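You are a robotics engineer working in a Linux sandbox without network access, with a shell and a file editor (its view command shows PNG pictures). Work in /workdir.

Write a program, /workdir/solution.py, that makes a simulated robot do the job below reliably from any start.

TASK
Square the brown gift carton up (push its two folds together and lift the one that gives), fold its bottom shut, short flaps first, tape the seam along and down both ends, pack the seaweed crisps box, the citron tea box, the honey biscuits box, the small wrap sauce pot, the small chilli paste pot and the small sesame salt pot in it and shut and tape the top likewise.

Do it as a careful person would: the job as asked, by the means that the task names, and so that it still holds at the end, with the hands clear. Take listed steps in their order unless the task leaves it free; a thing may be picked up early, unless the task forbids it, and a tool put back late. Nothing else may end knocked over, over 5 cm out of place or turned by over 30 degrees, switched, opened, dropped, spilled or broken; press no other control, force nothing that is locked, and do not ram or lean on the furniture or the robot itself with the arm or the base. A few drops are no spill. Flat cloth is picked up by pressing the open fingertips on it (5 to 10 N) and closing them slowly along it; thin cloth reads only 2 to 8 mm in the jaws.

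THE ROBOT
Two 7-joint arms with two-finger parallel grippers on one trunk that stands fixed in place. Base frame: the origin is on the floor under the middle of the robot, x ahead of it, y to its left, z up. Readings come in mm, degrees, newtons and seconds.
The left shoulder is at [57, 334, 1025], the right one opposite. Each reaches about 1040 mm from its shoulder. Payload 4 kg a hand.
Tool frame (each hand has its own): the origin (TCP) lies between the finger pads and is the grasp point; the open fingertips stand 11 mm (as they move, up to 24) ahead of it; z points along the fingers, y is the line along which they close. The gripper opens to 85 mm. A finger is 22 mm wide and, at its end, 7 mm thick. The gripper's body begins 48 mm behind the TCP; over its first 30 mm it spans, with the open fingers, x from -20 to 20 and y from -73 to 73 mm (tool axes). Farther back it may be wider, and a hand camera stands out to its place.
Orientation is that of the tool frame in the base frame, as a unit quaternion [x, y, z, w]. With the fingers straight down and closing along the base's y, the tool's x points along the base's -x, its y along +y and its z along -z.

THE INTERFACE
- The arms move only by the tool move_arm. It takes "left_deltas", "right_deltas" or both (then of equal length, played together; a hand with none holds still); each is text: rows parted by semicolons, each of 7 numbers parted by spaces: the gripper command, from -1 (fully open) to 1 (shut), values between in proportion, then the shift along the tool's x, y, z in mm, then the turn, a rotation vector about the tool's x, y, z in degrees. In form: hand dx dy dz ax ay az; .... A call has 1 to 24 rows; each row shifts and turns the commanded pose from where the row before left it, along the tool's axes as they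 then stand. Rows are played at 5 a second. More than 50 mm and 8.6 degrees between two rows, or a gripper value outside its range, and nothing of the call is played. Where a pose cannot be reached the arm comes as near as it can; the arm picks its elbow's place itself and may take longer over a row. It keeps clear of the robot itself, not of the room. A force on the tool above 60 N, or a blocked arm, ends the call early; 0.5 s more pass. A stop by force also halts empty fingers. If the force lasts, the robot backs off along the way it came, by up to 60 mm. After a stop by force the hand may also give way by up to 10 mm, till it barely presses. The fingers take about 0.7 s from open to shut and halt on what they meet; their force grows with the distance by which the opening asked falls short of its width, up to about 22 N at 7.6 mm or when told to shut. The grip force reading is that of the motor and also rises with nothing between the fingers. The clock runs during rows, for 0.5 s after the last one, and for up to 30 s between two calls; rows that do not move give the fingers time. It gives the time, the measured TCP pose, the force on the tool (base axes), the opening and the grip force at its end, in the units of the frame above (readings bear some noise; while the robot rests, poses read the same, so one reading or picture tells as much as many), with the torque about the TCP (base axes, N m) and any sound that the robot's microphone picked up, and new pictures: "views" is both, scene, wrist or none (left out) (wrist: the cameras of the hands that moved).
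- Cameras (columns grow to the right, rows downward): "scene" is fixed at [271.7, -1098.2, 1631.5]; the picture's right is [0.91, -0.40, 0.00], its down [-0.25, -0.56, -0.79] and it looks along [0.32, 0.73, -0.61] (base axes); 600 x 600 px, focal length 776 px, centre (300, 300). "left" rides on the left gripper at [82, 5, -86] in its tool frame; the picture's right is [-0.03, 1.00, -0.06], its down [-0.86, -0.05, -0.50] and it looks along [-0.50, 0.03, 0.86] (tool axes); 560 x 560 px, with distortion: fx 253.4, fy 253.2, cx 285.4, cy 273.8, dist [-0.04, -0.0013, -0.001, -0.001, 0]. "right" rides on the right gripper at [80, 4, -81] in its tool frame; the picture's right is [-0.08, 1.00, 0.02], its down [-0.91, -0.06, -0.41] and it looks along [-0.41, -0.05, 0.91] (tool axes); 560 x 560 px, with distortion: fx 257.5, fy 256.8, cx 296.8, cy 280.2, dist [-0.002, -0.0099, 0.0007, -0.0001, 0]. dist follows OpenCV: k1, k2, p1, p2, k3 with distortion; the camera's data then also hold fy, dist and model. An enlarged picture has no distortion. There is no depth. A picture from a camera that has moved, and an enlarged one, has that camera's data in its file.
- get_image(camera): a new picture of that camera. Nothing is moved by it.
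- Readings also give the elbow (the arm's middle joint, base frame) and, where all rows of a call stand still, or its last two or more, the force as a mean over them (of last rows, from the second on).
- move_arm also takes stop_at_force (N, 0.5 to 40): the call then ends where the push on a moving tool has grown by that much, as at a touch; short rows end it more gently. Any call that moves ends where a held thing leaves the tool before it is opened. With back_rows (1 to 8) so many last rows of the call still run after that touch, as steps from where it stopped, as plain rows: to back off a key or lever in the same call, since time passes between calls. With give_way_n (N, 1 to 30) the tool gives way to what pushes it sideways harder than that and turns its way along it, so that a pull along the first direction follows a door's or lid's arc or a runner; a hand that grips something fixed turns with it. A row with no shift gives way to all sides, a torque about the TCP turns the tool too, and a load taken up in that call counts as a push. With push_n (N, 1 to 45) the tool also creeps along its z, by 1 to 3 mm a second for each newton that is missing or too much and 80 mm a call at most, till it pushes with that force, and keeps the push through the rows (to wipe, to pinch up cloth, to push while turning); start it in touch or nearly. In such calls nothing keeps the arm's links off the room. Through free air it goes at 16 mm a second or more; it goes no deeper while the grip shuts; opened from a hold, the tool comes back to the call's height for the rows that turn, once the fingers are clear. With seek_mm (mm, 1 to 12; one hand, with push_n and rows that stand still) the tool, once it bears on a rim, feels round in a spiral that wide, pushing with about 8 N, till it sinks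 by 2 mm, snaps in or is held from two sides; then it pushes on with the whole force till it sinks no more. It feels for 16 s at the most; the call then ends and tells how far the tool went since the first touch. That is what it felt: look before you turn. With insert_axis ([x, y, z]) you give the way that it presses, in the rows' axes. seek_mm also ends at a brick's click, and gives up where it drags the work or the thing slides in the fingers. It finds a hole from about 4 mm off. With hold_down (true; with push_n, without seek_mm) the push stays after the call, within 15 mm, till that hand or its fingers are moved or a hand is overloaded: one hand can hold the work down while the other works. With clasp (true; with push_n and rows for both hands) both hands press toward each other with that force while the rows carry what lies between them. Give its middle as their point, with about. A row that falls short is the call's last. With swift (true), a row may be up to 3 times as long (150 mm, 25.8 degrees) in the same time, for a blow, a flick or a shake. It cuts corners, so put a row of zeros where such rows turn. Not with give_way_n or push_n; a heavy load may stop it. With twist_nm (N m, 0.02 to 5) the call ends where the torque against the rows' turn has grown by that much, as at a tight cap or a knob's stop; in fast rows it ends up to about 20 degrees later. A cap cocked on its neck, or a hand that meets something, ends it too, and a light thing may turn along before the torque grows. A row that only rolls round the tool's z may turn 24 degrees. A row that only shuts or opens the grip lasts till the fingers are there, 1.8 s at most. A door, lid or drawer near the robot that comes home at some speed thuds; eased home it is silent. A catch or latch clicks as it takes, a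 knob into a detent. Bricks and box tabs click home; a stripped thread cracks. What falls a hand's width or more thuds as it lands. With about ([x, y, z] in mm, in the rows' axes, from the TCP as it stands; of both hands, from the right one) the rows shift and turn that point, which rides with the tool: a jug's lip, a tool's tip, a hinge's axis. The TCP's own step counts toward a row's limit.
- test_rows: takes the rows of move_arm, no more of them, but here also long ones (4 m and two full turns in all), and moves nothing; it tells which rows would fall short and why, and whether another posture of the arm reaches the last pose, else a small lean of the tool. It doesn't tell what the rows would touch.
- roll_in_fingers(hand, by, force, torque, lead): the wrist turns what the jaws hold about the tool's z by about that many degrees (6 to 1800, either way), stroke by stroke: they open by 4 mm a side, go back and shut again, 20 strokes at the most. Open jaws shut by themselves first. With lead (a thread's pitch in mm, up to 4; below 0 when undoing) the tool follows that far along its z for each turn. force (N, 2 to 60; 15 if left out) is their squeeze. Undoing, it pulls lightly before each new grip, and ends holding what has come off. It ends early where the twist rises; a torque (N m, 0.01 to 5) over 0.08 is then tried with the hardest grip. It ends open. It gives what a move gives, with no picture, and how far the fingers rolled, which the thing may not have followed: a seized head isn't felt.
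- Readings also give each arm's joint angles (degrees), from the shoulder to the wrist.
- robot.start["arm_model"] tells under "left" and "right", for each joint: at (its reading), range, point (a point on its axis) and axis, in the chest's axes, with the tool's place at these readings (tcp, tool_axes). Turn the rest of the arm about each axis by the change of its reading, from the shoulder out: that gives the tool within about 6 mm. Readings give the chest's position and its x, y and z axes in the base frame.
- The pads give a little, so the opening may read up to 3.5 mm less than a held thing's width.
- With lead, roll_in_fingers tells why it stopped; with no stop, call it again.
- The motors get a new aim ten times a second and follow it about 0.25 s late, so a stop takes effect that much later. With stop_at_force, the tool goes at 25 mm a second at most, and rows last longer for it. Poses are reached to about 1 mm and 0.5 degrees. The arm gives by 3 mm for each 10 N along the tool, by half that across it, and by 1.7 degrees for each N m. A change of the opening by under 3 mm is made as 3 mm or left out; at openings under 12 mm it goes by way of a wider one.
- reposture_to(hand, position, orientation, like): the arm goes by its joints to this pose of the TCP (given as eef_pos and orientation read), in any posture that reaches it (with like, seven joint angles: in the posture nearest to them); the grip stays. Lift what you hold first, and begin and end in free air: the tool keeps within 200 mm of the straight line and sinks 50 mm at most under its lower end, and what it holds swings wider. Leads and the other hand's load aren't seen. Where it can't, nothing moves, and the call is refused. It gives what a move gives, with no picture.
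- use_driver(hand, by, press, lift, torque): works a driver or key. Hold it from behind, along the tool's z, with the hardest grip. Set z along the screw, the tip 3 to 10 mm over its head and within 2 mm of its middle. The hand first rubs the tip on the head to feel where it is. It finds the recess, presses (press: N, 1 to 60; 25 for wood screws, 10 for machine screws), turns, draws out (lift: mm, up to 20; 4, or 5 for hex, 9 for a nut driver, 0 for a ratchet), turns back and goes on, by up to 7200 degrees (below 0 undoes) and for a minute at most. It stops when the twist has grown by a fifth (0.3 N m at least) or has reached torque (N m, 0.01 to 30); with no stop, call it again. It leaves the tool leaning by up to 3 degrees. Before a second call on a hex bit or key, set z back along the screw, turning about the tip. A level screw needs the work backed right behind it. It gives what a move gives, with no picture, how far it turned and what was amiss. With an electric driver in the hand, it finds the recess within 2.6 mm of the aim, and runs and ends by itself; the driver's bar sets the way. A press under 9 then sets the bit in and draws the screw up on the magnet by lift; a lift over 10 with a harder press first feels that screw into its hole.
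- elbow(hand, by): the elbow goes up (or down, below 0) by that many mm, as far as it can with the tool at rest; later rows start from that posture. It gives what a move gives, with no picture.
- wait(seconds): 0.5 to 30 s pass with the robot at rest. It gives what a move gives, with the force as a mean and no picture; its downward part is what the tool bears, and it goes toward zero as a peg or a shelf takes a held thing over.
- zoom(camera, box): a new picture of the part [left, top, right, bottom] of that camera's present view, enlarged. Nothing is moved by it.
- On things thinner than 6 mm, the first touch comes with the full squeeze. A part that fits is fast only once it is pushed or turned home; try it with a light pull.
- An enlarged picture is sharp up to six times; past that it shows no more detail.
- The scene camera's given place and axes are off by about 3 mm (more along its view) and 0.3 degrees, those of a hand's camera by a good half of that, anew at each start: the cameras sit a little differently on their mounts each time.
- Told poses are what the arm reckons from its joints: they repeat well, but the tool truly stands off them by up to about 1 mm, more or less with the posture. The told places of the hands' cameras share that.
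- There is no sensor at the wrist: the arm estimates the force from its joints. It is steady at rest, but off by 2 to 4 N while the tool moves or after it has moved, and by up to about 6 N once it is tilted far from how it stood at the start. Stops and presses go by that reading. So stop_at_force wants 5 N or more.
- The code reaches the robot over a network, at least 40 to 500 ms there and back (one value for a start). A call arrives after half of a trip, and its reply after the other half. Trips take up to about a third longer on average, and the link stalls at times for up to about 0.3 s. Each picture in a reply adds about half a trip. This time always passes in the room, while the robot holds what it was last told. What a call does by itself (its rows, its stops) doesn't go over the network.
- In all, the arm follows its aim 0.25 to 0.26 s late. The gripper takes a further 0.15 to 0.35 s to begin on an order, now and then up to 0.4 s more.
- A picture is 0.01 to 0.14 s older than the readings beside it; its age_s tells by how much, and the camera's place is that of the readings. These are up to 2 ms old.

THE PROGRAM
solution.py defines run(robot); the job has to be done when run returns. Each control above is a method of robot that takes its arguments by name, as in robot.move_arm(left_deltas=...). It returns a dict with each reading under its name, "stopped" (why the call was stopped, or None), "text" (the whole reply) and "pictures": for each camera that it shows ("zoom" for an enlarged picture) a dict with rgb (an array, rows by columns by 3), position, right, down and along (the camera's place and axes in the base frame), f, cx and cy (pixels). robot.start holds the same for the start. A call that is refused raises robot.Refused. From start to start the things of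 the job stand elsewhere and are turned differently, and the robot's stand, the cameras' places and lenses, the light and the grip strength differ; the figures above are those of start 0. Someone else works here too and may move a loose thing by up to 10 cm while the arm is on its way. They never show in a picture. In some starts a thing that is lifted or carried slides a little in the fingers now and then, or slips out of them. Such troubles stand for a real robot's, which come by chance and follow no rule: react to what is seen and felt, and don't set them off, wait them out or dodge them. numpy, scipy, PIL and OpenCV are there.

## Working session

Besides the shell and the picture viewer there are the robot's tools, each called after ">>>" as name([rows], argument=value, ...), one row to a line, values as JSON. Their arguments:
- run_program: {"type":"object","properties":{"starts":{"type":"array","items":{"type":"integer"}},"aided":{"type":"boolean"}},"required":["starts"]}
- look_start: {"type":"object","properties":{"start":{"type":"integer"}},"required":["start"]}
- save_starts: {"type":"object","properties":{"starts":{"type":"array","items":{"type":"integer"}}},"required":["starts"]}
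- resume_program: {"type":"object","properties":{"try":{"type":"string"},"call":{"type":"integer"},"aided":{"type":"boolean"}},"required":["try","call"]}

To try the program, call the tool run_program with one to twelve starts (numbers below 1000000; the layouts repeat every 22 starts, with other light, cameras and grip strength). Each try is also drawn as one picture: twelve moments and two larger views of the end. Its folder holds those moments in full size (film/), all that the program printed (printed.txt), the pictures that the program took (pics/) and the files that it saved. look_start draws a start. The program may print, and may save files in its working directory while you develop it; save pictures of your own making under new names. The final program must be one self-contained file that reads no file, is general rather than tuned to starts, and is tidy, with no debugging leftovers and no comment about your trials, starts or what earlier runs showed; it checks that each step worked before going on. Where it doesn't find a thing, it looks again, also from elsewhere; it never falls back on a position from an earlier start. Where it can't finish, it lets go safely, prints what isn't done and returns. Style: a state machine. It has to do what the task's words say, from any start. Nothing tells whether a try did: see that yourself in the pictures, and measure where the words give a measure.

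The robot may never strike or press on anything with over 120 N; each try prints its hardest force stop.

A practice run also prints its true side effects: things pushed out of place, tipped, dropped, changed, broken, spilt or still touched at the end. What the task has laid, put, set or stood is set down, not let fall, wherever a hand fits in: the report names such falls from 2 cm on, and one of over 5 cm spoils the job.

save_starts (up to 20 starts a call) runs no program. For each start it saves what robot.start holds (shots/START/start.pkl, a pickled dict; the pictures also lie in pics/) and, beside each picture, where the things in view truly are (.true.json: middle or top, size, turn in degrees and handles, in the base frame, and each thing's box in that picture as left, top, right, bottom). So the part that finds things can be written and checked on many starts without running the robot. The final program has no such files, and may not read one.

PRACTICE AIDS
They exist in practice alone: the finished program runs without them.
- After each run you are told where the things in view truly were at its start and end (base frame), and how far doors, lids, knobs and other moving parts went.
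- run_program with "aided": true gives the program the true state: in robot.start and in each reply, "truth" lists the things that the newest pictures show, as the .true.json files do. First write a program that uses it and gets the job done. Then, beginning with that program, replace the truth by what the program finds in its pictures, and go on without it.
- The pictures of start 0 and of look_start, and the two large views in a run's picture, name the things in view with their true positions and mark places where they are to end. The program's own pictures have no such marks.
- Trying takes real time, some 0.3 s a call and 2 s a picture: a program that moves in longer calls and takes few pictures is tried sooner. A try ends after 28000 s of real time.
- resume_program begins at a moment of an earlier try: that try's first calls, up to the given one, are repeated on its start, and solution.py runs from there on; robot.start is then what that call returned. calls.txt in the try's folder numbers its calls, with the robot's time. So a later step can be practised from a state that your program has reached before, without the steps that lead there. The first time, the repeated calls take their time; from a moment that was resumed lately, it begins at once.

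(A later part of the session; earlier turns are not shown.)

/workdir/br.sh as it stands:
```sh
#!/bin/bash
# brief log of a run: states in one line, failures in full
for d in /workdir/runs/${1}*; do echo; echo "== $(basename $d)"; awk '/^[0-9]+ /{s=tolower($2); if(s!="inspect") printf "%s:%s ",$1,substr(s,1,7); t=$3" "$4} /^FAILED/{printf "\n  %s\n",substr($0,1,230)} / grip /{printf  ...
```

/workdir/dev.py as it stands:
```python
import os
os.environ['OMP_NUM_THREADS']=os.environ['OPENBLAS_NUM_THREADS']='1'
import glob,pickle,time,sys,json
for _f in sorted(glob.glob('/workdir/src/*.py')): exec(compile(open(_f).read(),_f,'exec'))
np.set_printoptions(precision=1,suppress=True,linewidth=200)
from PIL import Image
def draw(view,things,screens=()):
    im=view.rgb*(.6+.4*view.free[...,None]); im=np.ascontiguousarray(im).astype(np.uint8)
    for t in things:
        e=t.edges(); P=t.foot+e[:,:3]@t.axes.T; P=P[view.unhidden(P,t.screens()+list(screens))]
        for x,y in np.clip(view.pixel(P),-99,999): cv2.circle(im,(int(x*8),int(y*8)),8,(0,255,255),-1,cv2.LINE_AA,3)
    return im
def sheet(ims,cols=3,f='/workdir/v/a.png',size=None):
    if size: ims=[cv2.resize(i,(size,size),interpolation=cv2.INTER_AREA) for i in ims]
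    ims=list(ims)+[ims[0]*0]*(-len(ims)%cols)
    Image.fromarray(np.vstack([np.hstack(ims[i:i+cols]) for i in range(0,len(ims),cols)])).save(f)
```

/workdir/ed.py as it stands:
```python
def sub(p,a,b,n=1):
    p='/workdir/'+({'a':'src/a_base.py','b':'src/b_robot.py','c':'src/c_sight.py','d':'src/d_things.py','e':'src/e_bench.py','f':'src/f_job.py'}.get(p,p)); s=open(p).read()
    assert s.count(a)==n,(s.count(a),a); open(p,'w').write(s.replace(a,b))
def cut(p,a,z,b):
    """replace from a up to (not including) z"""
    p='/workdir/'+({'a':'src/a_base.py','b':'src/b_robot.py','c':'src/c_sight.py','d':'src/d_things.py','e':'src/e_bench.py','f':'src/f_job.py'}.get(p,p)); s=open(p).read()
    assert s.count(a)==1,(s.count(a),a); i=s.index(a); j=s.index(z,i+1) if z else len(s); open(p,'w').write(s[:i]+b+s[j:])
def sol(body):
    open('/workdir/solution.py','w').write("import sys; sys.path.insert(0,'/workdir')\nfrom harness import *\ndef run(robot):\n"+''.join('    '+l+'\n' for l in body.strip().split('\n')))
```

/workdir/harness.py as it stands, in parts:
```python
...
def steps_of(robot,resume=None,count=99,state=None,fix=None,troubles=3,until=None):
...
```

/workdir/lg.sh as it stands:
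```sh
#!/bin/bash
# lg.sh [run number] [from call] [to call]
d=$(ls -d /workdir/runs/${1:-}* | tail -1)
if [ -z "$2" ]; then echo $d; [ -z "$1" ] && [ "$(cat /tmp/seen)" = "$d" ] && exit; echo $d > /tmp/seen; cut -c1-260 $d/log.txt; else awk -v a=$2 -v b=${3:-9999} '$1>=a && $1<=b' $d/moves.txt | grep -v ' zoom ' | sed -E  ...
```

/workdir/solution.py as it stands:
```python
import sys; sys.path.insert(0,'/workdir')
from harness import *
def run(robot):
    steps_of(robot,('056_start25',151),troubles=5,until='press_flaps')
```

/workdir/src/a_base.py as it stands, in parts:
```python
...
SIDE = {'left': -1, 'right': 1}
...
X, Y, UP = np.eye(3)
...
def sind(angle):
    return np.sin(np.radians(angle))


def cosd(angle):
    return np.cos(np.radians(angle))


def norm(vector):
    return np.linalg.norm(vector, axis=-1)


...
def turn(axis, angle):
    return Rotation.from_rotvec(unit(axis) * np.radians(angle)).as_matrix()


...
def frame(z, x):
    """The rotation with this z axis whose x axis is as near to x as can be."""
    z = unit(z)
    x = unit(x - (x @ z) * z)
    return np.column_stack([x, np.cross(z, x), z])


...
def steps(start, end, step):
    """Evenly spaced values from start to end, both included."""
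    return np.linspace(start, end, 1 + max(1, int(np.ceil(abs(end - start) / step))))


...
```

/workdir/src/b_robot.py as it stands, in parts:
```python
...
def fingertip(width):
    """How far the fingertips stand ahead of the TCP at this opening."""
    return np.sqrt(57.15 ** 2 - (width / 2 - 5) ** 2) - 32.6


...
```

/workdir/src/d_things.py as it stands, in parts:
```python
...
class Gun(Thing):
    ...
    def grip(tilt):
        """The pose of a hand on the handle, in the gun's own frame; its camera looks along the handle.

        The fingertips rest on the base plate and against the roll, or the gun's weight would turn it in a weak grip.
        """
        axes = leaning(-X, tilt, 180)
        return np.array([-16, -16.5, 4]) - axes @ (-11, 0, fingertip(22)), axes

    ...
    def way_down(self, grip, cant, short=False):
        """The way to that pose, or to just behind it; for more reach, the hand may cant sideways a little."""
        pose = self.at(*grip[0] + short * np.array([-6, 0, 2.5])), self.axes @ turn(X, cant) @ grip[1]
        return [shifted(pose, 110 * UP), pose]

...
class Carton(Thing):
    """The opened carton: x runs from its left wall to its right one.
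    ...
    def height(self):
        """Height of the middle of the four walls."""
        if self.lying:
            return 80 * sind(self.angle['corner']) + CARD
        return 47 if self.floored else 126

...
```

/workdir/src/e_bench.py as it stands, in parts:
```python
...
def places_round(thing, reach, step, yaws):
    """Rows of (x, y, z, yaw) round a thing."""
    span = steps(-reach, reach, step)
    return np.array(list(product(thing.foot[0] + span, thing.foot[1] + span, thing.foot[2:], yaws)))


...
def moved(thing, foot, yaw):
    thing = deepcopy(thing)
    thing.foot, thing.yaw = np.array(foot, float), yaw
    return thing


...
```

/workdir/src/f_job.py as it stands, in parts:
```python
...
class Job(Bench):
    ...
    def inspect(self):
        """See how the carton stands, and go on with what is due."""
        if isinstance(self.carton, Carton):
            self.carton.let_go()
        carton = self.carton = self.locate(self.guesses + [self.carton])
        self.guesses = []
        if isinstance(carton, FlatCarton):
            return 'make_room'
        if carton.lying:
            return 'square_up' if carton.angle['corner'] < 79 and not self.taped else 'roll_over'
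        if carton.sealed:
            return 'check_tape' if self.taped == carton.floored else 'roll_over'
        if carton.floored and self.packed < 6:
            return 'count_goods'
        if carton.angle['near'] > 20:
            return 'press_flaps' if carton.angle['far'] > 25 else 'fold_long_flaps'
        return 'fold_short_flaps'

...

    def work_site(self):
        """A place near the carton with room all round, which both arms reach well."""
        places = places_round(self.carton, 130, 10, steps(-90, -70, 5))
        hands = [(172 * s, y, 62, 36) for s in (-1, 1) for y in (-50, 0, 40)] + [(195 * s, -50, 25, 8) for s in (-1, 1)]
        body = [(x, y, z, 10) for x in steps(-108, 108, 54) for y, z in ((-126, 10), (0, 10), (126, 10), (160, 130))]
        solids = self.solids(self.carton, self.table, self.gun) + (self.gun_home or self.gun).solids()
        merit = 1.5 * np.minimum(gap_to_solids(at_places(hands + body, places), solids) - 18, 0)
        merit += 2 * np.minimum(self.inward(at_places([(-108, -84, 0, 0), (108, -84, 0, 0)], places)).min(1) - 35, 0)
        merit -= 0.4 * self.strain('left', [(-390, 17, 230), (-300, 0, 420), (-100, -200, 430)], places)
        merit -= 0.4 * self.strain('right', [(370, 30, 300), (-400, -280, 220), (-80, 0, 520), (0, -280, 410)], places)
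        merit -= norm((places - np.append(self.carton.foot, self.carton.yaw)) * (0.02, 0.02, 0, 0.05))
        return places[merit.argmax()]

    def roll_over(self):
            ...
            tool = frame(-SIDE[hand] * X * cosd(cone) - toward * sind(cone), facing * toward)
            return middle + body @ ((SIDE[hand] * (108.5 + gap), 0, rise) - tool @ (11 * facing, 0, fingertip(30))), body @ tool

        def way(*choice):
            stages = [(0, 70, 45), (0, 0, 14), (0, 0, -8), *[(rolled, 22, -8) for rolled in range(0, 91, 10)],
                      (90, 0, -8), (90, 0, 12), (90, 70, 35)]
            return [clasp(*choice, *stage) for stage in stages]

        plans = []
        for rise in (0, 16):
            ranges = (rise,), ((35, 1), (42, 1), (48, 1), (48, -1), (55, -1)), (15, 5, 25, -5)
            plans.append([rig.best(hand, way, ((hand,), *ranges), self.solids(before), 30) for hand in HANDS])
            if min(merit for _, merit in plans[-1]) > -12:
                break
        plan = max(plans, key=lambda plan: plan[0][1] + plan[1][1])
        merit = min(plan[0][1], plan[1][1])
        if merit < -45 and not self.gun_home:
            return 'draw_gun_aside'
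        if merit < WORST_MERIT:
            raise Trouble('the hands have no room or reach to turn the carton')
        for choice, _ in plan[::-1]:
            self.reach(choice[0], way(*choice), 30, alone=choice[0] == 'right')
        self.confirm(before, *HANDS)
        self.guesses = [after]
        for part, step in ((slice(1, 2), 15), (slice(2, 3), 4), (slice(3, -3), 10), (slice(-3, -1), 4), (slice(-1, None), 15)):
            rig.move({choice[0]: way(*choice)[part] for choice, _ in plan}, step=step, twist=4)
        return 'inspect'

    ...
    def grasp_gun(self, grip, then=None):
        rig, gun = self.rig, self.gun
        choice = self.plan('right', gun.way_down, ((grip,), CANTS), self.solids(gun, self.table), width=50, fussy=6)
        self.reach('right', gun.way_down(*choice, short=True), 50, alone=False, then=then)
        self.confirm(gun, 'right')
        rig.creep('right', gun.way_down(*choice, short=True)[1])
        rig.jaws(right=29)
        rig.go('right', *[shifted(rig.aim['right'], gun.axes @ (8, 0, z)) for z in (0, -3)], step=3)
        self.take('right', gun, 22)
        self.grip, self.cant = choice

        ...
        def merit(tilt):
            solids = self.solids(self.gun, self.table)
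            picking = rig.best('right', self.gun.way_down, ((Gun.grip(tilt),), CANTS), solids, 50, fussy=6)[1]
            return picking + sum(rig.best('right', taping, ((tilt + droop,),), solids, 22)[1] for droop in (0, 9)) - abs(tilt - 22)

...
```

>>> resume_program(try="056_start25", call=151, aided=true)

```text
start 25: the program ran to its end; ended at 498 s after 47 calls; force stops 0; side effects: none; picture: runs/060_start25/film.png
truly, at the start (base frame, mm): brown gift carton middle [630.0, -364.0, 735.0], turned -102.0 degrees; seaweed crisps box middle [736.0, -89.0, 755.0], turned -132.0 degrees; brown gift carton inside top [591.0, -356.0, 817.0], turned -102.0 degrees; citron tea box middle [691.0, -151.0, 755.0], turned 145.0 degrees; honey biscuits box middle [761.0, -7.0, 755.0], turned -25.0 degrees; small wrap sauce pot middle [692.0, 34.0, 755.0], turned -154.0 degrees; small chilli paste pot middle [629.0, -97.0, 755.0], turned 115.0 degrees; small sesame salt pot middle [650.0, -27.0, 755.0], turned 130.0 degrees; brown gift carton back bottom flap middle [513.0, -503.0, 744.0], turned to 0.0 degrees (shut 90.0, open 0.0); brown gift carton front bottom flap middle [546.0, -346.0, 735.0], turned to 0.0 degrees (shut 90.0, open 0.0); brown gift carton left bottom flap middle [555.0, -323.0, 742.0], turned to 0.0 degrees (shut 90.0, open 0.0); brown gift carton back wall middle [598.0, -521.0, 744.0], turned to 178.0 degrees (shut 90.0, open 0.0); brown gift carton left wall middle [635.0, -340.0, 742.0], turned to 2.0 degrees (shut 90.0, open 0.0); brown gift carton back top flap middle [682.0, -538.0, 744.0], turned to 0.0 degrees (shut 90.0, open 0.0); brown gift carton left top flap middle [716.0, -356.0, 742.0], turned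 to 0.0 degrees (shut 90.0, open 0.0); brown gift carton front top flap middle [715.0, -382.0, 735.0], turned to 0.0 degrees (shut 90.0, open 0.0)
truly, at the end (base frame, mm): brown gift carton middle [508.0, -335.0, 860.0], turned -93.0 degrees; seaweed crisps box middle [736.0, -89.0, 755.0], turned -132.0 degrees; brown gift carton inside top [589.0, -340.0, 899.0], turned -93.0 degrees; citron tea box middle [691.0, -151.0, 755.0], turned 145.0 degrees; honey biscuits box middle [761.0, -7.0, 755.0], turned -25.0 degrees; small wrap sauce pot middle [692.0, 34.0, 755.0], turned -154.0 degrees; small chilli paste pot middle [629.0, -97.0, 755.0], turned 115.0 degrees; small sesame salt pot middle [650.0, -27.0, 755.0], turned 130.0 degrees; brown gift carton left bottom flap middle [592.0, -276.0, 902.0], turned to 88.5 degrees (shut 90.0, open 0.0); brown gift carton front bottom flap middle [537.0, -337.0, 934.0], turned to 46.0 degrees (shut 90.0, open 0.0); brown gift carton left wall middle [596.0, -236.0, 860.0], turned to 88.0 degrees (shut 90.0, open 0.0); brown gift carton right bottom flap middle [586.0, -409.0, 902.0], turned to 88.7 degrees (shut 90.0, open 0.0); brown gift carton back bottom flap middle [638.0, -348.0, 930.0], turned to 52.5 degrees (shut 90.0, open 0.0); brown gift carton right wall middle [583.0, -449.0, 860.0], turned to 88.0 degrees (shut 90.0, open 0.0); brown gift carton left top flap middle [596.0, -236.0, 777.0], turned to -0.0 degrees (shut 90.0, open 0.0); brown gift carton back wall middle [671.0, -350.0, 860.0], turned to 92.0 degrees (shut 90.0, open 0.0)
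truly, parts that move: brown gift carton back bottom flap turns from 90 (shut) to 0 (open) degrees: 0 at the start, 0 to 81.5 on the way, 52.5 at the end; brown gift carton front bottom flap turns from 90 (shut) to 0 (open) degrees: 0 at the start, 0 to 82.1 on the way, 46 at the end; brown gift carton left bottom flap turns from 90 (shut) to 0 (open) degrees: 0 at the start, 0 to 89.5 on the way, 88.5 at the end; brown gift carton back wall turns from 90 (shut) to 0 (open) degrees: 178 at the start, 92 to 178 on the way, 92 at the end; brown gift carton left wall turns from 90 (shut) to 0 (open) degrees: 2 at the start, 2 to 88 on the way, 88 at the end; brown gift carton back top flap turns from 90 (shut) to 0 (open) degrees: 0 at the start, 0 to 0 on the way, 0 at the end; brown gift carton left top flap turns from 90 (shut) to 0 (open) degrees: 0 at the start, 0 to 0 on the way, -0 at the end; brown gift carton front top flap turns from 90 (shut) to 0 (open) degrees: 0 at the start, 0 to 1.3 on the way, 1.3 at the end
```

```bash
cd /workdir && ./lg.sh; ls runs | tail -2; ls runs/060*
```

```text
/workdir/runs/060_start25
151 !TAPE t=378 real=16
153 FETCH_GUN t=380 real=22
   158 locate tape gun [567.5 -694.6 732.3] 104.6 s=0.45 err [1.5 2.4 63.3] -0
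   161 confirm tape gun [568. -693.1 732.3] 105.4 s=0.56 err [2. 3.9 63.3] 0
168 FETCH_GUN t=418 real=66
   174 locate tape gun [607.6 -628.1 732.3] 127.7 s=0.54 err [-0.4 2.9 -0.7] -0
   177 confirm tape gun [608.6 -627.9 732.3] 127.4 s=0.54 err [0.6 3.1 -0.7] -1
182 STOW_GUN t=453 real=104
   REFUSED reposture_to right it found no way there; nothing moved
189 INSPECT t=476 real=136
   197 locate carton [589.8 -342.7 732.3] -93.9 s=0.34 l=90 r=90 n=45 f=53 c=87 err [0.3 -0.2 -1.7] bb=52.5 fb=46 lb=88.5 rb=88.7 lw=88 rw=88
197 PRESS_FLAPS t=497 real=155
059_start41
060_start25
calls.txt
ck_151.pkl
ck_153.pkl
ck_168.pkl
ck_182.pkl
ck_189.pkl
ck_197.pkl
film
film.png
log.txt
moves.txt
o_158_locate.jpg
o_161_confirm.jpg
o_174_locate.jpg
o_177_confirm.jpg
o_197_locate.jpg
pics
printed.txt
solution.py
v_158_locate.pkl
v_161_confirm.pkl
v_174_locate.pkl
v_177_confirm.pkl
v_197_locate.pkl
```

View /workdir/runs/060_start25/film.png

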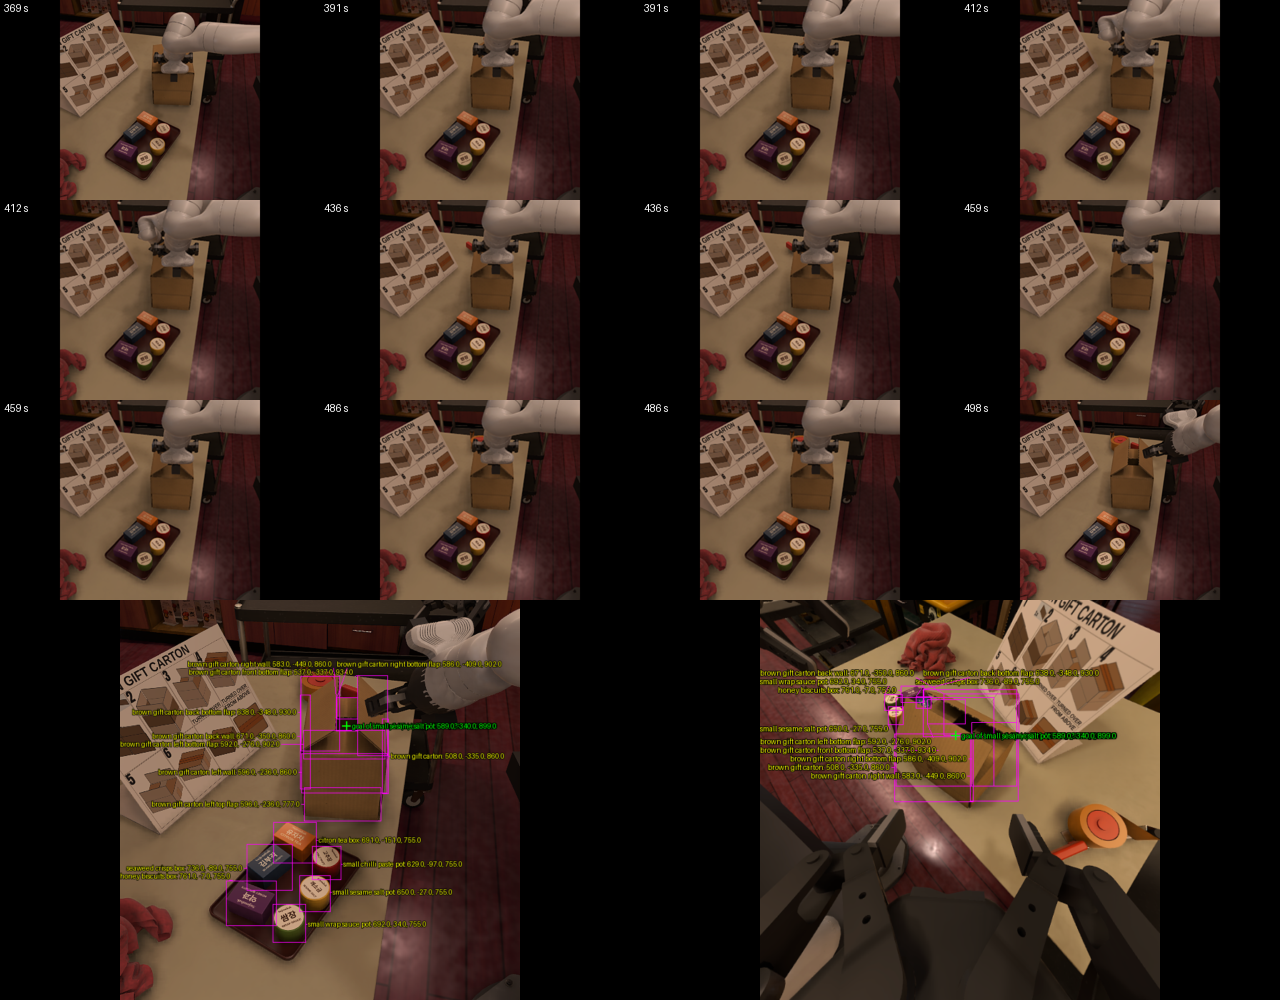

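```bash
cd /workdir && time ./py dry.py 2>&1 | sort -n | cut -c1-420
```

```text
0 b22/0|b22/0|tape: armgap 14[0, 77, 457]
1 b27/0|roll_over: r.way(0,(55,-1),15)=-25|b27/0|tape: l.steadyNone=-inf elbow armgap 14[0, 77, 457]
2 b17/0|b22/0|tape: armgap 14[0, 77, 457]
3 b22/0|tape: l.steady(-45,-35,35,-20,0)=-22 l.steady(-45,-35,35,-20,0)=-22 armgap 6[-2, -8, 480]|b27/0|tape: l.steadyNone=-inf elbow armgap 14[0, 77, 457]
4 b22/0|b22/0|tape: armgap 14[0, 77, 457]
5 b22/0|b17/0|tape: armgap 14[0, 77, 457]
6 b27/0|b22/0|tape: armgap 14[0, 77, 457]
7 b17/-10|b22/-10
8 b22/0|b22/0|tape: armgap 13[0, 77, 457]
9 b22/0|b22/0|tape: armgap 13[0, 77, 457]
10 b22/0|b22/0|tape: armgap 13[0, 77, 457]
11 b17/0|roll_over: r.way(0,(48,1),5)=-32 r.way(16,(55,-1),5)=-22|b22/0|tape: armgap 14[0, 77, 457]
12 b22/0|b22/0|tape: armgap 14[0, 77, 457]
13 b22/0|b17/0|tape: armgap 14[0, 77, 457]
14 b22/0|b22/0|tape: armgap 14[0, 77, 457]
15 b22/0|roll_over: r.way(0,(55,-1),5)=-68 r.way(16,(55,-1),5)=-21|b22/0|tape: armgap 13[0, 77, 457]
16 b27/0|b22/0|tape: armgap 14[0, 77, 457]
17 b27/0|tape: l.steady(-15,-35,45,-20,0)=-23 l.steady(-15,-35,45,-20,0)=-23|roll_over: r.way(0,(55,-1),5)=-21|b22/0|tape: armgap 14[0, 77, 457]
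18 b22/0|b22/0|tape: armgap 14[0, 77, 457]
19 b22/0|b22/0|tape: armgap 14[0, 77, 457]
20 b22/0|b22/0|tape: armgap 14[0, 77, 457]
21 b27/0|b22/0|tape: armgap 14[0, 77, 457]
real	4m29.121s
user	8m37.317s
sys	0m2.618s
```

```bash
cd /workdir && cat > e1.py <<'EOF'
from ed import *
cut('f',"    def work_site(self):","        hands = [(172 * s","""    def work_site(self):
        \"\"\"A place near the carton with room all round, which both arms reach well, and how much better it is than its own.\"\"\"
        here = np.append(self.carton.foot, self.carton.yaw)
        places = np.vstack([places_round(self.carton, 130, 10, steps(-90, -70, 5)), here])
""")
cut('f',"        merit -= norm((places - np.append(self.carton.foot, self.carton.yaw))","        plans = []\n        for rise in","""        merit -= norm((places - here) * (0.02, 0.02, 0, 0.05)) + 2 * np.maximum(np.abs(places[:, 3] + 80) - 10, 0)
        best = merit[:-1].argmax()
        return places[best], merit[best] - merit[-1]

    def roll_over(self):
        \"\"\"Give the carton a quarter turn, the side toward the robot going up.\"\"\"
        carton, site = self.carton, self.work_site()[0]
        corner = carton.angle['corner'] if carton.lying else 180 - carton.angle['corner']
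        return self.carry(Carton(site[:3], site[3], corner, not carton.lying, self.taped > 0), 90, 22)

    def bring_back(self):
        \"\"\"Move a carton that has been pushed away to where it can be worked on.\"\"\"
        site = self.work_site()[0]
        return self.carry(moved(self.carton, site[:3], site[3]), 0, 9)

    def carry(self, after, roll, height):
        \"\"\"Clasp the carton between the hands, lift it, roll it and set it down in its new place.\"\"\"
        rig, before = self.rig, self.carton

        def clasp(hand, rise, stance, lean, share, lift, gap):
            cone, facing = stance
            middle = before.foot + share * (after.foot - before.foot)
            middle[2] += before.height() * cosd(share * roll) + after.height() * sind(share * roll) + lift
            body = turn(UP, before.yaw + share * (after.yaw - before.yaw)) @ turn(X, -share * roll)
            toward = turn(X, -lean - 0.6 * (90 - roll)) @ -Y
            tool = frame(-SIDE[hand] * X * cosd(cone) - toward * sind(cone), facing * toward)
            return middle + body @ ((SIDE[hand] * (108.5 + gap), 0, rise) - tool @ (11 * facing, 0, fingertip(30))), body @ tool

        def way(*choice):
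            stages = [(0, 70, 45), (0, 0, 14), (0, 0, -8), *[(share, height, -8) for share in np.linspace(0, 1, 10)],
                      (1, 0, -8), (1, 0, 12), (1, 70, 35)]
            return [clasp(*choice, *stage) for stage in stages]

""")
sub('f',"no room or reach to turn the carton","no room or reach to carry the carton")
sub('f',"""        if carton.floored and self.packed < 6:
            return 'count_goods'
""","""        if self.work_site()[1] > 25:
            return 'bring_back'
        if carton.floored and self.packed < 6:
            return 'count_goods'
""")
EOF
python3 e1.py; grep -n "work_site" *.py src/*.py | grep -v "^e1\|^solution" | head; ./br.sh 056_start39; cat runs/056_start39/log.txt | grep -n "locate carton" | tail -8 | cut -c1-200
```

```text
src/f_job.py:71:        if self.work_site()[1] > 25:
src/f_job.py:228:    def work_site(self):
src/f_job.py:245:        carton, site = self.carton, self.work_site()[0]
src/f_job.py:251:        site = self.work_site()[0]

== 056_start39
0:survey 11:make_ro 11:open_up 39:square_ 69:roll_ov 89:fold_sh 99:fold_lo 123:take_gu 130:tape (6.0) 
  FAILED 156 Trouble('the right hand finds nothing to press on') tape:455 press:431 bear:217
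156:!tape 174:press_f 
  FAILED 174 Trouble('the left hand has no room or reach for its work') press_flaps:378 plan:52
174:!press_ 178:press_f 
  FAILED 178 Trouble('the left hand has no room or reach for its work') press_flaps:378 plan:52
178:!press_ 182:press_f 
  FAILED 182 Trouble('the left hand has no room or reach for its work') press_flaps:378 plan:52
182:!press_ 186:press_f 
  FAILED 186 Trouble('the left hand has no room or reach for its work') press_flaps:378 plan:52
186:!press_ 186:!press_ t=434 real=597
7:   39 locate carton [644.4 -408.6 741.2] -97.8 s=0.43 n=-3 c=24 err [0.9 1.4 -1.2] lw=23.8 rw=23.8
11:   69 locate carton [655.8 -336.4 741.2] -96.9 s=0.43 n=-6 c=87 err [0.8 2.6 -1.4] lw=87.4 rw=87.4
15:   89 locate carton [639.3 -373.4 741.2] -90.1 s=0.38 f=-2 c=90 err [1.8 2.6 -1.8] lw=90.2 rw=90.2
32:   174 locate carton [748.1 -339. 741.2] -77.7 s=0.37 l=90 r=90 n=49 f=51 c=90 err [3.1 3. -1.8] bb=50.4 fb=47 lb=87 rb=87.3 lw=89.8
37:   178 locate carton [748.1 -340.5 741.2] -77.7 s=0.40 l=90 r=90 n=47 f=50 c=90 err [2.6 1. -1.8] bb=50.4 fb=47 lb=87 rb=87.3 lw=89.8 rw=89.8
42:   182 locate carton [747.9 -340.6 741.2] -77.5 s=0.41 l=90 r=90 n=47 f=50 c=90 err [2.4 0.9 -1.8] bb=50.4 fb=47 lb=87 rb=87.3 lw=89.8 rw=89.8
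47:   186 locate carton [748. -340.5 741.2] -77.6 s=0.41 l=90 r=90 n=47 f=50 c=90 err [2.5 1. -1.8] bb=50.4 fb=47 lb=87 rb=87.3 lw=89.8 rw=89.8
```

```bash
cd /workdir && cat > e1.py <<'EOF'
from ed import *
sol("steps_of(robot,('056_start39',174),state='inspect',troubles=5,fix=lambda j:setattr(j,'gun_astray',False))")
EOF
python3 e1.py
```

```text
(no output)
```

>>> resume_program(try="056_start39", call=174, aided=true)

```text
start 39: the program ran to its end; ended at 860 s after 181 calls; force stops 0; side effects: gift carton back bottom is still touched; gift carton front bottom is still touched; gift gun is still touched; picture: runs/061_start39/film.png
truly, at the start (base frame, mm): brown gift carton middle [656.0, -323.0, 744.0], turned -98.0 degrees; seaweed crisps box middle [758.0, 35.0, 765.0], turned 90.0 degrees; brown gift carton inside top [617.0, -317.0, 826.0], turned -98.0 degrees; citron tea box middle [763.0, -40.0, 765.0], turned 7.0 degrees; honey biscuits box middle [771.0, -100.0, 765.0], turned 7.0 degrees; small wrap sauce pot middle [698.0, -133.0, 765.0], turned 27.0 degrees; small chilli paste pot middle [666.0, -54.0, 765.0], turned 65.0 degrees; small sesame salt pot middle [662.0, 26.0, 765.0], turned 43.0 degrees; goods tray middle [724.0, -39.0, 749.0], turned -171.0 degrees; brown gift carton left bottom flap middle [578.0, -286.0, 751.0], turned to 0.0 degrees (shut 90.0, open 0.0); brown gift carton front bottom flap middle [570.0, -310.0, 744.0], turned to 0.0 degrees (shut 90.0, open 0.0); brown gift carton back bottom flap middle [548.0, -469.0, 754.0], turned to 0.0 degrees (shut 90.0, open 0.0); brown gift carton left wall middle [659.0, -298.0, 751.0], turned to 2.0 degrees (shut 90.0, open 0.0); brown gift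 carton right bottom flap middle [548.0, -494.0, 747.0], turned to -0.0 degrees (shut 90.0, open 0.0); brown gift carton back wall middle [633.0, -481.0, 754.0], turned to 178.0 degrees (shut 90.0, open 0.0); brown gift carton right wall middle [630.0, -506.0, 747.0], turned to 2.0 degrees (shut 90.0, open 0.0)
truly, at the end (base frame, mm): brown gift carton middle [555.0, -336.0, 869.0], turned -93.0 degrees; seaweed crisps box middle [758.0, 35.0, 765.0], turned 90.0 degrees; brown gift carton inside top [637.0, -340.0, 909.0], turned -93.0 degrees; citron tea box middle [763.0, -40.0, 765.0], turned 7.0 degrees; honey biscuits box middle [771.0, -100.0, 765.0], turned 7.0 degrees; small wrap sauce pot middle [698.0, -133.0, 765.0], turned 27.0 degrees; small chilli paste pot middle [666.0, -54.0, 765.0], turned 65.0 degrees; small sesame salt pot middle [662.0, 26.0, 765.0], turned 43.0 degrees; brown gift carton left bottom flap middle [640.0, -274.0, 911.0], turned to 89.7 degrees (shut 90.0, open 0.0); brown gift carton left wall middle [642.0, -233.0, 869.0], turned to 89.9 degrees (shut 90.0, open 0.0); red tape gun middle [640.0, -647.0, 973.0], turned 75.0 degrees; brown gift carton back bottom flap middle [678.0, -342.0, 915.0], turned to 89.9 degrees (shut 90.0, open 0.0); brown gift carton front bottom flap middle [596.0, -338.0, 915.0], turned to 90.0 degrees (shut 90.0, open 0.0); brown gift carton back wall middle [719.0, -344.0, 869.0], turned to 90.1 degrees (shut 90.0, open 0.0); brown gift carton right bottom flap middle [634.0, -406.0, 911.0], turned to 89.7 degrees (shut 90.0, open 0.0); brown gift carton left top flap middle [642.0, -233.0, 787.0], turned to -0.1 degrees (shut 90.0, open 0.0)
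truly, parts that move: brown gift carton left bottom flap turns from 90 (shut) to 0 (open) degrees: 0 at the start, 0 to 91.7 on the way, 89.7 at the end; brown gift carton front bottom flap turns from 90 (shut) to 0 (open) degrees: 0 at the start, -0.1 to 90.3 on the way, 90 at the end; brown gift carton back bottom flap turns from 90 (shut) to 0 (open) degrees: 0 at the start, 0 to 90.3 on the way, 89.9 at the end; brown gift carton left wall turns from 90 (shut) to 0 (open) degrees: 2 at the start, 2 to 91.4 on the way, 89.9 at the end; brown gift carton right bottom flap turns from 90 (shut) to 0 (open) degrees: -0 at the start, -0 to 91.5 on the way, 89.7 at the end; brown gift carton back wall turns from 90 (shut) to 0 (open) degrees: 178 at the start, 45 to 178 on the way, 90.1 at the end; brown gift carton right wall turns from 90 (shut) to 0 (open) degrees: 2 at the start, 2 to 135 on the way, 89.9 at the end; brown gift carton back top flap turns from 90 (shut) to 0 (open) degrees: 0 at the start, 0 to 3 on the way, 1.5 at the end
```

```bash
cd /workdir && ./br.sh 061; grep "locate carton" runs/061*/log.txt | cut -c1-130 | head -3
```

```text
== 061_start39
178:bring_b 197:press_f 204:take_gu 212:tape (16.0) 
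  FAILED 216 Trouble('the tape gun has turned too far in the fingers') tape:443 sg:108 seen_grip:96
216:!tape 228:fetch_g 240:press_f 246:take_gu 256:tape (8.1) 
  FAILED 260 Trouble('the tape gun has turned too far in the fingers') tape:443 sg:108 seen_grip:96
260:!tape 272:fetch_g 284:press_f 290:take_gu 301:tape (10.6) 
  FAILED 305 Trouble('the tape gun has turned too far in the fingers') tape:443 sg:108 seen_grip:96
305:!tape 316:fetch_g 327:press_f 333:take_gu 343:tape (9.7) 
  FAILED 347 Trouble('the tape gun has turned too far in the fingers') tape:443 sg:108 seen_grip:96
347:!tape 347:!tape t=860 real=1153
   178 locate carton [746.1 -340.1 741.2] -76.8 s=0.40 l=90 r=90 n=46 f=50 c=90 err [3.1 0.9 -1.8] bb=50.4 fb=47 lb=87 rb=87.3 lw=
   197 locate carton [635.2 -377.5 741.2] -90.0 s=0.36 l=90 r=90 n=46 f=47 c=90 err [2.2 2.5 -1.8] bb=48.3 fb=47 lb=87 rb=87 lw=89
   240 locate carton [634.5 -358. 741.2] -91.9 s=0.38 l=90 r=90 n=50 f=51 c=90 err [2. 2. -1.8] bb=51.4 fb=51.4 lb=87.2 rb=87.2 lw
```

```bash
cd /workdir && grep -E "grip|confirm tape" runs/061*/log.txt | cut -c1-170; ./lg.sh 061 204 216;  ./lg.sh 061 246 260
```

```text
   207 confirm tape gun [640.5 -691.4 741.2] -3.7 s=0.53 err [-2.5 -2.4 -1.8] 0
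   216 grip [9.2 2.2 1.8 0. 14.1 2.5] s=0.11 true [16.6 0.4 12.5] 16.0
FAILED 216 Trouble('the tape gun has turned too far in the fingers') tape:443 sg:108 seen_grip:96
   251 confirm tape gun [651. -692.7 741.2] -3.5 s=0.52 err [-3. -1.7 -1.8] 1
   260 grip [15.2 0.2 -7.5 0. 9.3 0.8] s=0.35 true [14.2 0.8 17.1] 8.1
FAILED 260 Trouble('the tape gun has turned too far in the fingers') tape:443 sg:108 seen_grip:96
   295 confirm tape gun [661.8 -694.3 741.2] -3.2 s=0.56 err [-3.2 -1.3 -1.8] -0
   305 grip [5.1 2.8 1.6 0. 10.2 -0.1] s=0.13 true [15.7 0.3 15.5] 10.6
FAILED 305 Trouble('the tape gun has turned too far in the fingers') tape:443 sg:108 seen_grip:96
   338 confirm tape gun [673.2 -695.9 741.2] -3.1 s=0.53 err [-2.8 -1.9 -1.8] -0
   347 grip [11.9 -0.5 -2.8 0. 9.3 0.8] s=0.18 true [14. 1.1 16.4] 9.7
FAILED 347 Trouble('the tape gun has turned too far in the fingers') tape:443 sg:108 seen_grip:96
204 move press_flaps:394 l p[634.5 -314.7 930.1] lag[-0.4 -1.9 15.2] F[0.6 -2.2 14.9] w85.0/2.0 
205 move grasp_gun:410 r p[453.8 -481.7 1063.6] lag[-0.5 0.6 0.7] F[0.3 -1.5 2.9] w50.4/0.1 
206 repo grasp_gun:410 r p[602.5 -701. 876.9] lag F[0.2 -0.3 2.1] w50.4/0.0 
208 move grasp_gun:412 r p[599.3 -705.3 767.] lag[0.6 -0.5 0.9] F[-1.1 0.7 5.3] w50.9/0.6 
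209 move grasp_gun:413 r p[600.5 -706.5 768.9] lag[1.8 -1.7 2.8] F[0.4 0.2 6.5] w30.1/2.6 
210 move grasp_gun:414 r p[607.4 -706.9 768.9] lag[0.7 -1.6 5.8] F[-3.2 1.1 10.7] w30.1/2.5 
211 move grasp_gun:415 r p[608. -708.8 769.1] lag[1.3 -3.5 6.] F[-1.5 -1.4 10.3] w22.1/21.7 
212 move take_gun:435 r p[606.9 -706. 872.8] lag[0.2 -0.7 -0.3] F[0. -0.4 -2.3] w22.1/21.7 
213 repo tape:442 r p[674.9 -830.9 1086.7] lag F[0.9 -1. -2.5] w22.1/21.3 
214 repo tape:442 r p[692.7 -885.6 1108.5] lag F[0.7 -3. -1.4] w22.1/21.4 
215 repo tape:442 r p[645. -718.8 1014.8] lag F[0. -3.3 -0.7] w22.1/22.0 
246 move press_flaps:394 l p[636.6 -294.9 930.1] lag[0.3 -1.6 15.] F[-0.4 -0.8 16.1] w85.0/2.8 
247 move grasp_gun:410 r p[453.2 -480.2 1062.7] lag[-0.7 0.3 -0.2] F[0.2 -1.1 3.4] w50.4/0.1 
248 repo grasp_gun:410 r p[628.3 -789. 983.3] lag F[0.6 -1.4 3.] w50.4/0.0 
249 repo grasp_gun:410 r p[621.4 -745.6 911.2] lag F[0.6 -0.2 2.7] w50.4/0.0 
250 repo grasp_gun:410 r p[612.4 -706.3 874.3] lag F[1.3 -0.9 2.7] w50.4/0.1 
252 move grasp_gun:412 r p[608.8 -705.9 766.6] lag[0.4 0.6 2.3] F[-1.7 0.1 5.8] w50.9/1.2 
253 move grasp_gun:413 r p[610.7 -706.3 768.3] lag[2.3 0.2 4.] F[0.7 -0.2 6.9] w29.1/0.2 
254 move grasp_gun:414 r p[615.5 -707.9 768.4] lag[-0.8 -1. 7.1] F[-4.6 1.2 11.3] w28.8/0.9 
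255 move grasp_gun:415 r p[617.7 -708.7 768.9] lag[1.4 -1.8 7.6] F[-1.5 0.2 11.] w22.1/21.3 
256 move take_gun:435 r p[616.6 -706.3 870.7] lag[0.3 0.6 -0.6] F[-0.4 -0.7 -2.7] w22.1/21.5 
257 repo tape:442 r p[678.6 -826.9 1088.2] lag F[0. -1.7 -0.7] w22.1/21.5 
258 repo tape:442 r p[694. -860.5 1120.3] lag F[-0.1 -2.6 -0.9] w22.1/21.6 
259 repo tape:442 r p[634.1 -700.3 1015.9] lag F[0.8 -3.4 -0.1] w22.1/21.4 
```

```bash
cd /workdir && cat runs/059*/solution.py; cat runs/059*/log.txt | cut -c1-150 | head -60; cat dev.py | head -50
```

```text
import sys; sys.path.insert(0,'/workdir')
from harness import *
def run(robot):
    job,st=restore(robot,'056_start41',163); rig=job.rig
    home=deepcopy(job.gun)
    def put():
        above,down=home.way_down(job.grip,0); rig.go('right',shifted(down,6*UP),step=8); rig.touch('right',-25*UP); job.release('right',50); rig.go('right',shifted(down,-5*home.axes[:,0]),shifted(above,-5*home.axes[:,0]),step=15)
    put()
    for tilt,z,over in((22,31,3),(22,31,3),(12,31,3),(27,32,3),(17,31,3),(22,34,3),(22,31,-2)):
        job.gun=deepcopy(job.gun); job.gun.seek([rig.view('right',job.gun.middle(),170)],40,12); home=job.gun; say('at',home)
        job.grip=np.array([-15.8-24.2*sind(tilt)-11*cosd(tilt),-16.5,z]),leaning(-X,tilt,180); fw=home.axes[:,0]
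        above,down=home.way_down(job.grip,0)
        rig.go('right',shifted(above,-6*fw)); rig.creep('right',shifted(down,-6*fw)); rig.jaws(right=29); rig.go('right',shifted(down,over*fw),step=3)
        job.take('right',home,22); gunshot(job,'t%d z%d o%d down'%(tilt,z,over))
        rig.shift('right',110*UP,step=10); gunshot(job,'up')
        rig.go('right',shifted(above,100*UP),above,step=40); gunshot(job,'shaken')
        Image.fromarray(rig.call('get_image',camera='right')['pictures']['right']['rgb']).save('a%d.png'%N[0])
        put()
   168 at tape gun [737.5 -547. 729.3] 1.0 s=0.56 err [-2.5 1. -0.7] -0
  G 174 t22 z31 o3 down [0.3 -0.2 30.8] [-94. -17.6 30.] th-0.5 21.2
  G 176 up [-0. -0. 29.4] [-93.4 -17.3 30.7] th0.8 20.5
  G 178 shaken [0.4 0.1 29.4] [-93. -17.1 30.4] th0.6 20.9
   184 at tape gun [736.5 -545.6 729.3] 0.6 s=0.57 err [-1.5 0.4 -0.7] -0
  G 190 t22 z31 o3 down [0.3 -0.7 30.] [-92.8 -16.8 28.8] th-0.7 20.8
  G 192 up [0.5 -0.1 28.9] [-92.7 -17.3 30.8] th1.2 20.7
  G 194 shaken [1.1 0.2 28.9] [-93.1 -17. 31.2] th1.4 21.0
   200 at tape gun [734.8 -545.2 729.3] 0.2 s=0.57 err [-2.2 0.8 -0.7] 0
  G 206 t12 z31 o3 down [-0.5 -0.4 30.5] [-93.6 -16.7 29.3] th-0.7 21.1
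  G 208 up [1.8 -0.5 27.8] [-91.5 -17.6 34.3] th4.0 20.5
  G 210 shaken [0.9 0.2 27.9] [-92.3 -17.2 34.9] th4.3 21.0
   216 at tape gun [735.4 -542.9 729.3] -0.3 s=0.57 err [-1.6 1.1 -0.7] -0
  G 222 t27 z32 o3 down [3.4 -0.7 31.6] [-89.5 -17.4 30.5] th-0.7 20.3
  G 224 up [3.6 -0.6 30.6] [-89.3 -17.2 31.4] th0.5 20.5
  G 226 shaken [4.3 -0.1 31.5] [-89.6 -16.7 32.3] th0.5 20.9
   232 at tape gun [736.7 -542.7 729.3] -0.6 s=0.57 err [-2.3 0.3 -0.7] 0
  G 238 t17 z31 o3 down [0.5 -0.6 30.] [-93.4 -16.5 28.9] th-0.7 20.9
  G 240 up [0.4 0.2 29.6] [-92.5 -17.4 30.6] th0.7 21.0
  G 242 shaken [0.7 0.4 29.4] [-93.2 -17.3 31.2] th1.1 21.1
   248 at tape gun [736.9 -540.7 729.3] -0.8 s=0.56 err [-2.1 0.3 -0.7] 0
  G 254 t22 z34 o3 down [-0.4 -0.5 29.3] [-93.1 -17.7 28.9] th-0.3 20.9
  G 256 up [4.2 0.3 17.5] [-82.9 -17. 51.5] th21.4 20.4
  G 258 shaken [3.5 0.5 15.7] [-82.5 -16.9 53.] th23.4 21.1
   264 at tape gun [734.6 -539.8 729.3] -1.1 s=0.57 err [-2.4 1.2 -0.7] -0
  G 270 t22 z31 o-2 down [4.3 -0.1 31.6] [-89.4 -17.3 30.4] th-0.7 20.6
  G 272 up [4.7 -0.6 30.3] [-89. -17.8 32.2] th1.1 20.8
  G 274 shaken [4.8 0.3 29.5] [-88.9 -16.8 31.5] th1.2 20.4
import os
os.environ['OMP_NUM_THREADS']=os.environ['OPENBLAS_NUM_THREADS']='1'
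import glob,pickle,time,sys,json
for _f in sorted(glob.glob('/workdir/src/*.py')): exec(compile(open(_f).read(),_f,'exec'))
np.set_printoptions(precision=1,suppress=True,linewidth=200)
from PIL import Image
def draw(view,things,screens=()):
    im=view.rgb*(.6+.4*view.free[...,None]); im=np.ascontiguousarray(im).astype(np.uint8)
    for t in things:
        e=t.edges(); P=t.foot+e[:,:3]@t.axes.T; P=P[view.unhidden(P,t.screens()+list(screens))]
        for x,y in np.clip(view.pixel(P),-99,999): cv2.circle(im,(int(x*8),int(y*8)),8,(0,255,255),-1,cv2.LINE_AA,3)
    return im
def sheet(ims,cols=3,f='/workdir/v/a.png',size=None):
    if size: ims=[cv2.resize(i,(size,size),interpolation=cv2.INTER_AREA) for i in ims]
    ims=list(ims)+[ims[0]*0]*(-len(ims)%cols)
    Image.fromarray(np.vstack([np.hstack(ims[i:i+cols]) for i in range(0,len(ims),cols)])).save(f)
```

```bash
cd /workdir && cat > e1.py <<'EOF'
from ed import *
sub('d',"""        return np.array([-16, -16.5, 4]) - axes @ (-11, 0, fingertip(22)), axes""","""        ahead, _, below = np.abs(axes) @ (11, 0, fingertip(22))
        return np.array([-16 - ahead, -16.5, 4 + below]), axes""")
sub('d',"np.array([-6, 0, 2.5])","np.array([-6, 0, 4])")
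sub('f',"for z in (0, -3)], step=3)","for z in (0, -5)], step=3)")
sol("steps_of(robot,('061_start39',204),troubles=4)")
EOF
python3 e1.py
```

```text
(no output)
```

>>> resume_program(try="061_start39", call=204, aided=true)

```text
start 39: the program ran to its end; ended at 1243 s after 366 calls; force stops 0; side effects: none; picture: runs/062_start39/film.png
truly, at the start (base frame, mm): brown gift carton middle [656.0, -323.0, 744.0], turned -98.0 degrees; seaweed crisps box middle [758.0, 35.0, 765.0], turned 90.0 degrees; brown gift carton inside top [617.0, -317.0, 826.0], turned -98.0 degrees; citron tea box middle [763.0, -40.0, 765.0], turned 7.0 degrees; honey biscuits box middle [771.0, -100.0, 765.0], turned 7.0 degrees; small wrap sauce pot middle [698.0, -133.0, 765.0], turned 27.0 degrees; small chilli paste pot middle [666.0, -54.0, 765.0], turned 65.0 degrees; small sesame salt pot middle [662.0, 26.0, 765.0], turned 43.0 degrees; goods tray middle [724.0, -39.0, 749.0], turned -171.0 degrees; brown gift carton left bottom flap middle [578.0, -286.0, 751.0], turned to 0.0 degrees (shut 90.0, open 0.0); brown gift carton front bottom flap middle [570.0, -310.0, 744.0], turned to 0.0 degrees (shut 90.0, open 0.0); brown gift carton back bottom flap middle [548.0, -469.0, 754.0], turned to 0.0 degrees (shut 90.0, open 0.0); brown gift carton left wall middle [659.0, -298.0, 751.0], turned to 2.0 degrees (shut 90.0, open 0.0); brown gift carton right bottom flap middle [548.0, -494.0, 747.0], turned to -0.0 degrees (shut 90.0, open 0.0); brown gift carton back wall middle [633.0, -481.0, 754.0], turned to 178.0 degrees (shut 90.0, open 0.0); brown gift carton right wall middle [630.0, -506.0, 747.0], turned to 2.0 degrees (shut 90.0,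 open 0.0)
truly, at the end (base frame, mm): brown gift carton middle [720.0, -374.0, 790.0], turned -90.0 degrees; seaweed crisps box middle [639.0, -426.0, 804.0], turned 0.0 degrees; brown gift carton inside top [638.0, -374.0, 750.0], turned -90.0 degrees; citron tea box middle [639.0, -373.0, 802.0], turned -180.0 degrees; honey biscuits box middle [640.0, -321.0, 804.0], turned 0.0 degrees; small wrap sauce pot middle [641.0, -371.0, 766.0], turned -166.0 degrees; small chilli paste pot middle [640.0, -315.0, 768.0], turned 134.0 degrees; small sesame salt pot middle [639.0, -433.0, 768.0], turned -68.0 degrees; brown gift carton left top flap middle [638.0, -267.0, 872.0], turned to -0.0 degrees (shut 90.0, open 0.0); brown gift carton back top flap middle [557.0, -374.0, 876.0], turned to 0.8 degrees (shut 90.0, open 0.0); brown gift carton right top flap middle [638.0, -481.0, 872.0], turned to 0.0 degrees (shut 90.0, open 0.0); brown gift carton left wall middle [638.0, -267.0, 790.0], turned to 89.8 degrees (shut 90.0, open 0.0); brown gift carton back wall middle [556.0, -374.0, 790.0], turned to 90.2 degrees (shut 90.0, open 0.0); brown gift carton right wall middle [638.0, -481.0, 790.0], turned to 89.8 degrees (shut 90.0, open 0.0); brown gift carton front top flap middle [719.0, -374.0, 876.0], turned to 0.3 degrees (shut 90.0, open 0.0); brown gift carton left bottom flap middle [638.0, -308.0, 748.0], turned to 89.8 degrees (shut 90.0, open 0.0)
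truly, parts that move: brown gift carton left bottom flap turns from 90 (shut) to 0 (open) degrees: 0 at the start, 0 to 90 on the way, 89.8 at the end; brown gift carton front bottom flap turns from 90 (shut) to 0 (open) degrees: 0 at the start, 0 to 90.3 on the way, 90.1 at the end; brown gift carton back bottom flap turns from 90 (shut) to 0 (open) degrees: 0 at the start, 0 to 90.3 on the way, 90.1 at the end; brown gift carton left wall turns from 90 (shut) to 0 (open) degrees: 2 at the start, 2 to 89.9 on the way, 89.8 at the end; brown gift carton right bottom flap turns from 90 (shut) to 0 (open) degrees: -0 at the start, -0 to 90 on the way, 89.9 at the end; brown gift carton back wall turns from 90 (shut) to 0 (open) degrees: 178 at the start, 90.1 to 178 on the way, 90.2 at the end; brown gift carton right wall turns from 90 (shut) to 0 (open) degrees: 2 at the start, 2 to 89.9 on the way, 89.8 at the end; brown gift carton left top flap turns from 90 (shut) to 0 (open) degrees: -0 at the start, -0 to -0 on the way, -0 at the end
```

```bash
cd /workdir && ./br.sh 062; grep -E "grip|confirm tape" runs/062*/log.txt | cut -c1-170; ./lg.sh 062 207 213
```

```text
== 062_start39
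204:take_gu 212:tape (0.6) 257:stow_gu 272:check_t 276:roll_ov 296:roll_ov 319:count_g 321:pack 340:pack 361:pack 381:pack 413:pack 445:pack 472:pack 507:pack 538:bring_b 538:draw_gu 557:bring_b 
  FAILED 557 Trouble('the hands have no room or reach to carry the carton') bring_back:252 carry:283
557:!bring_ 561:bring_b 
  FAILED 561 Trouble('the hands have no room or reach to carry the carton') bring_back:252 carry:283
561:!bring_ 565:bring_b 
  FAILED 565 Trouble('the hands have no room or reach to carry the carton') bring_back:252 carry:283
565:!bring_ 569:bring_b 569:bring_b t=1243 real=1053
   207 confirm tape gun [640.5 -691.2 741.2] -3.6 s=0.57 err [-2.5 -2.2 -1.8] 0
   216 grip [0.9 -1.2 -2. 0. 1.1 -0.] s=0.74 true [0.3 0.5 28.6] 0.6
   543 confirm tape gun [638.4 -690.9 741.2] -3.4 s=0.56 err [-2.6 -1.9 -1.8] 1
208 move grasp_gun:412 r p[599.1 -705.3 776.3] lag[0.2 -0.8 0.5] F[-0.3 -0.2 2.8] w50.4/0.1 
209 move grasp_gun:413 r p[599.9 -705.7 776.1] lag[1. -1.2 0.3] F[-0.7 -0.3 2.7] w29.1/0.0 
210 move grasp_gun:414 r p[607.7 -706.2 772.5] lag[0.9 -1.2 1.7] F[0.4 -1. 4.1] w29.1/0.0 
211 move grasp_gun:415 r p[607.9 -705.5 772.9] lag[1.1 -0.5 2.1] F[0.4 0.4 5.] w22.1/21.9 
212 move take_gun:435 r p[606.7 -706.5 881.1] lag[-0.1 -1.5 0.3] F[-0.1 -0.6 -3.] w22.1/22.2 
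213 repo tape:442 r p[671.5 -831.2 1093.4] lag F[0. -0.5 -2.2] w22.1/21.7 
```

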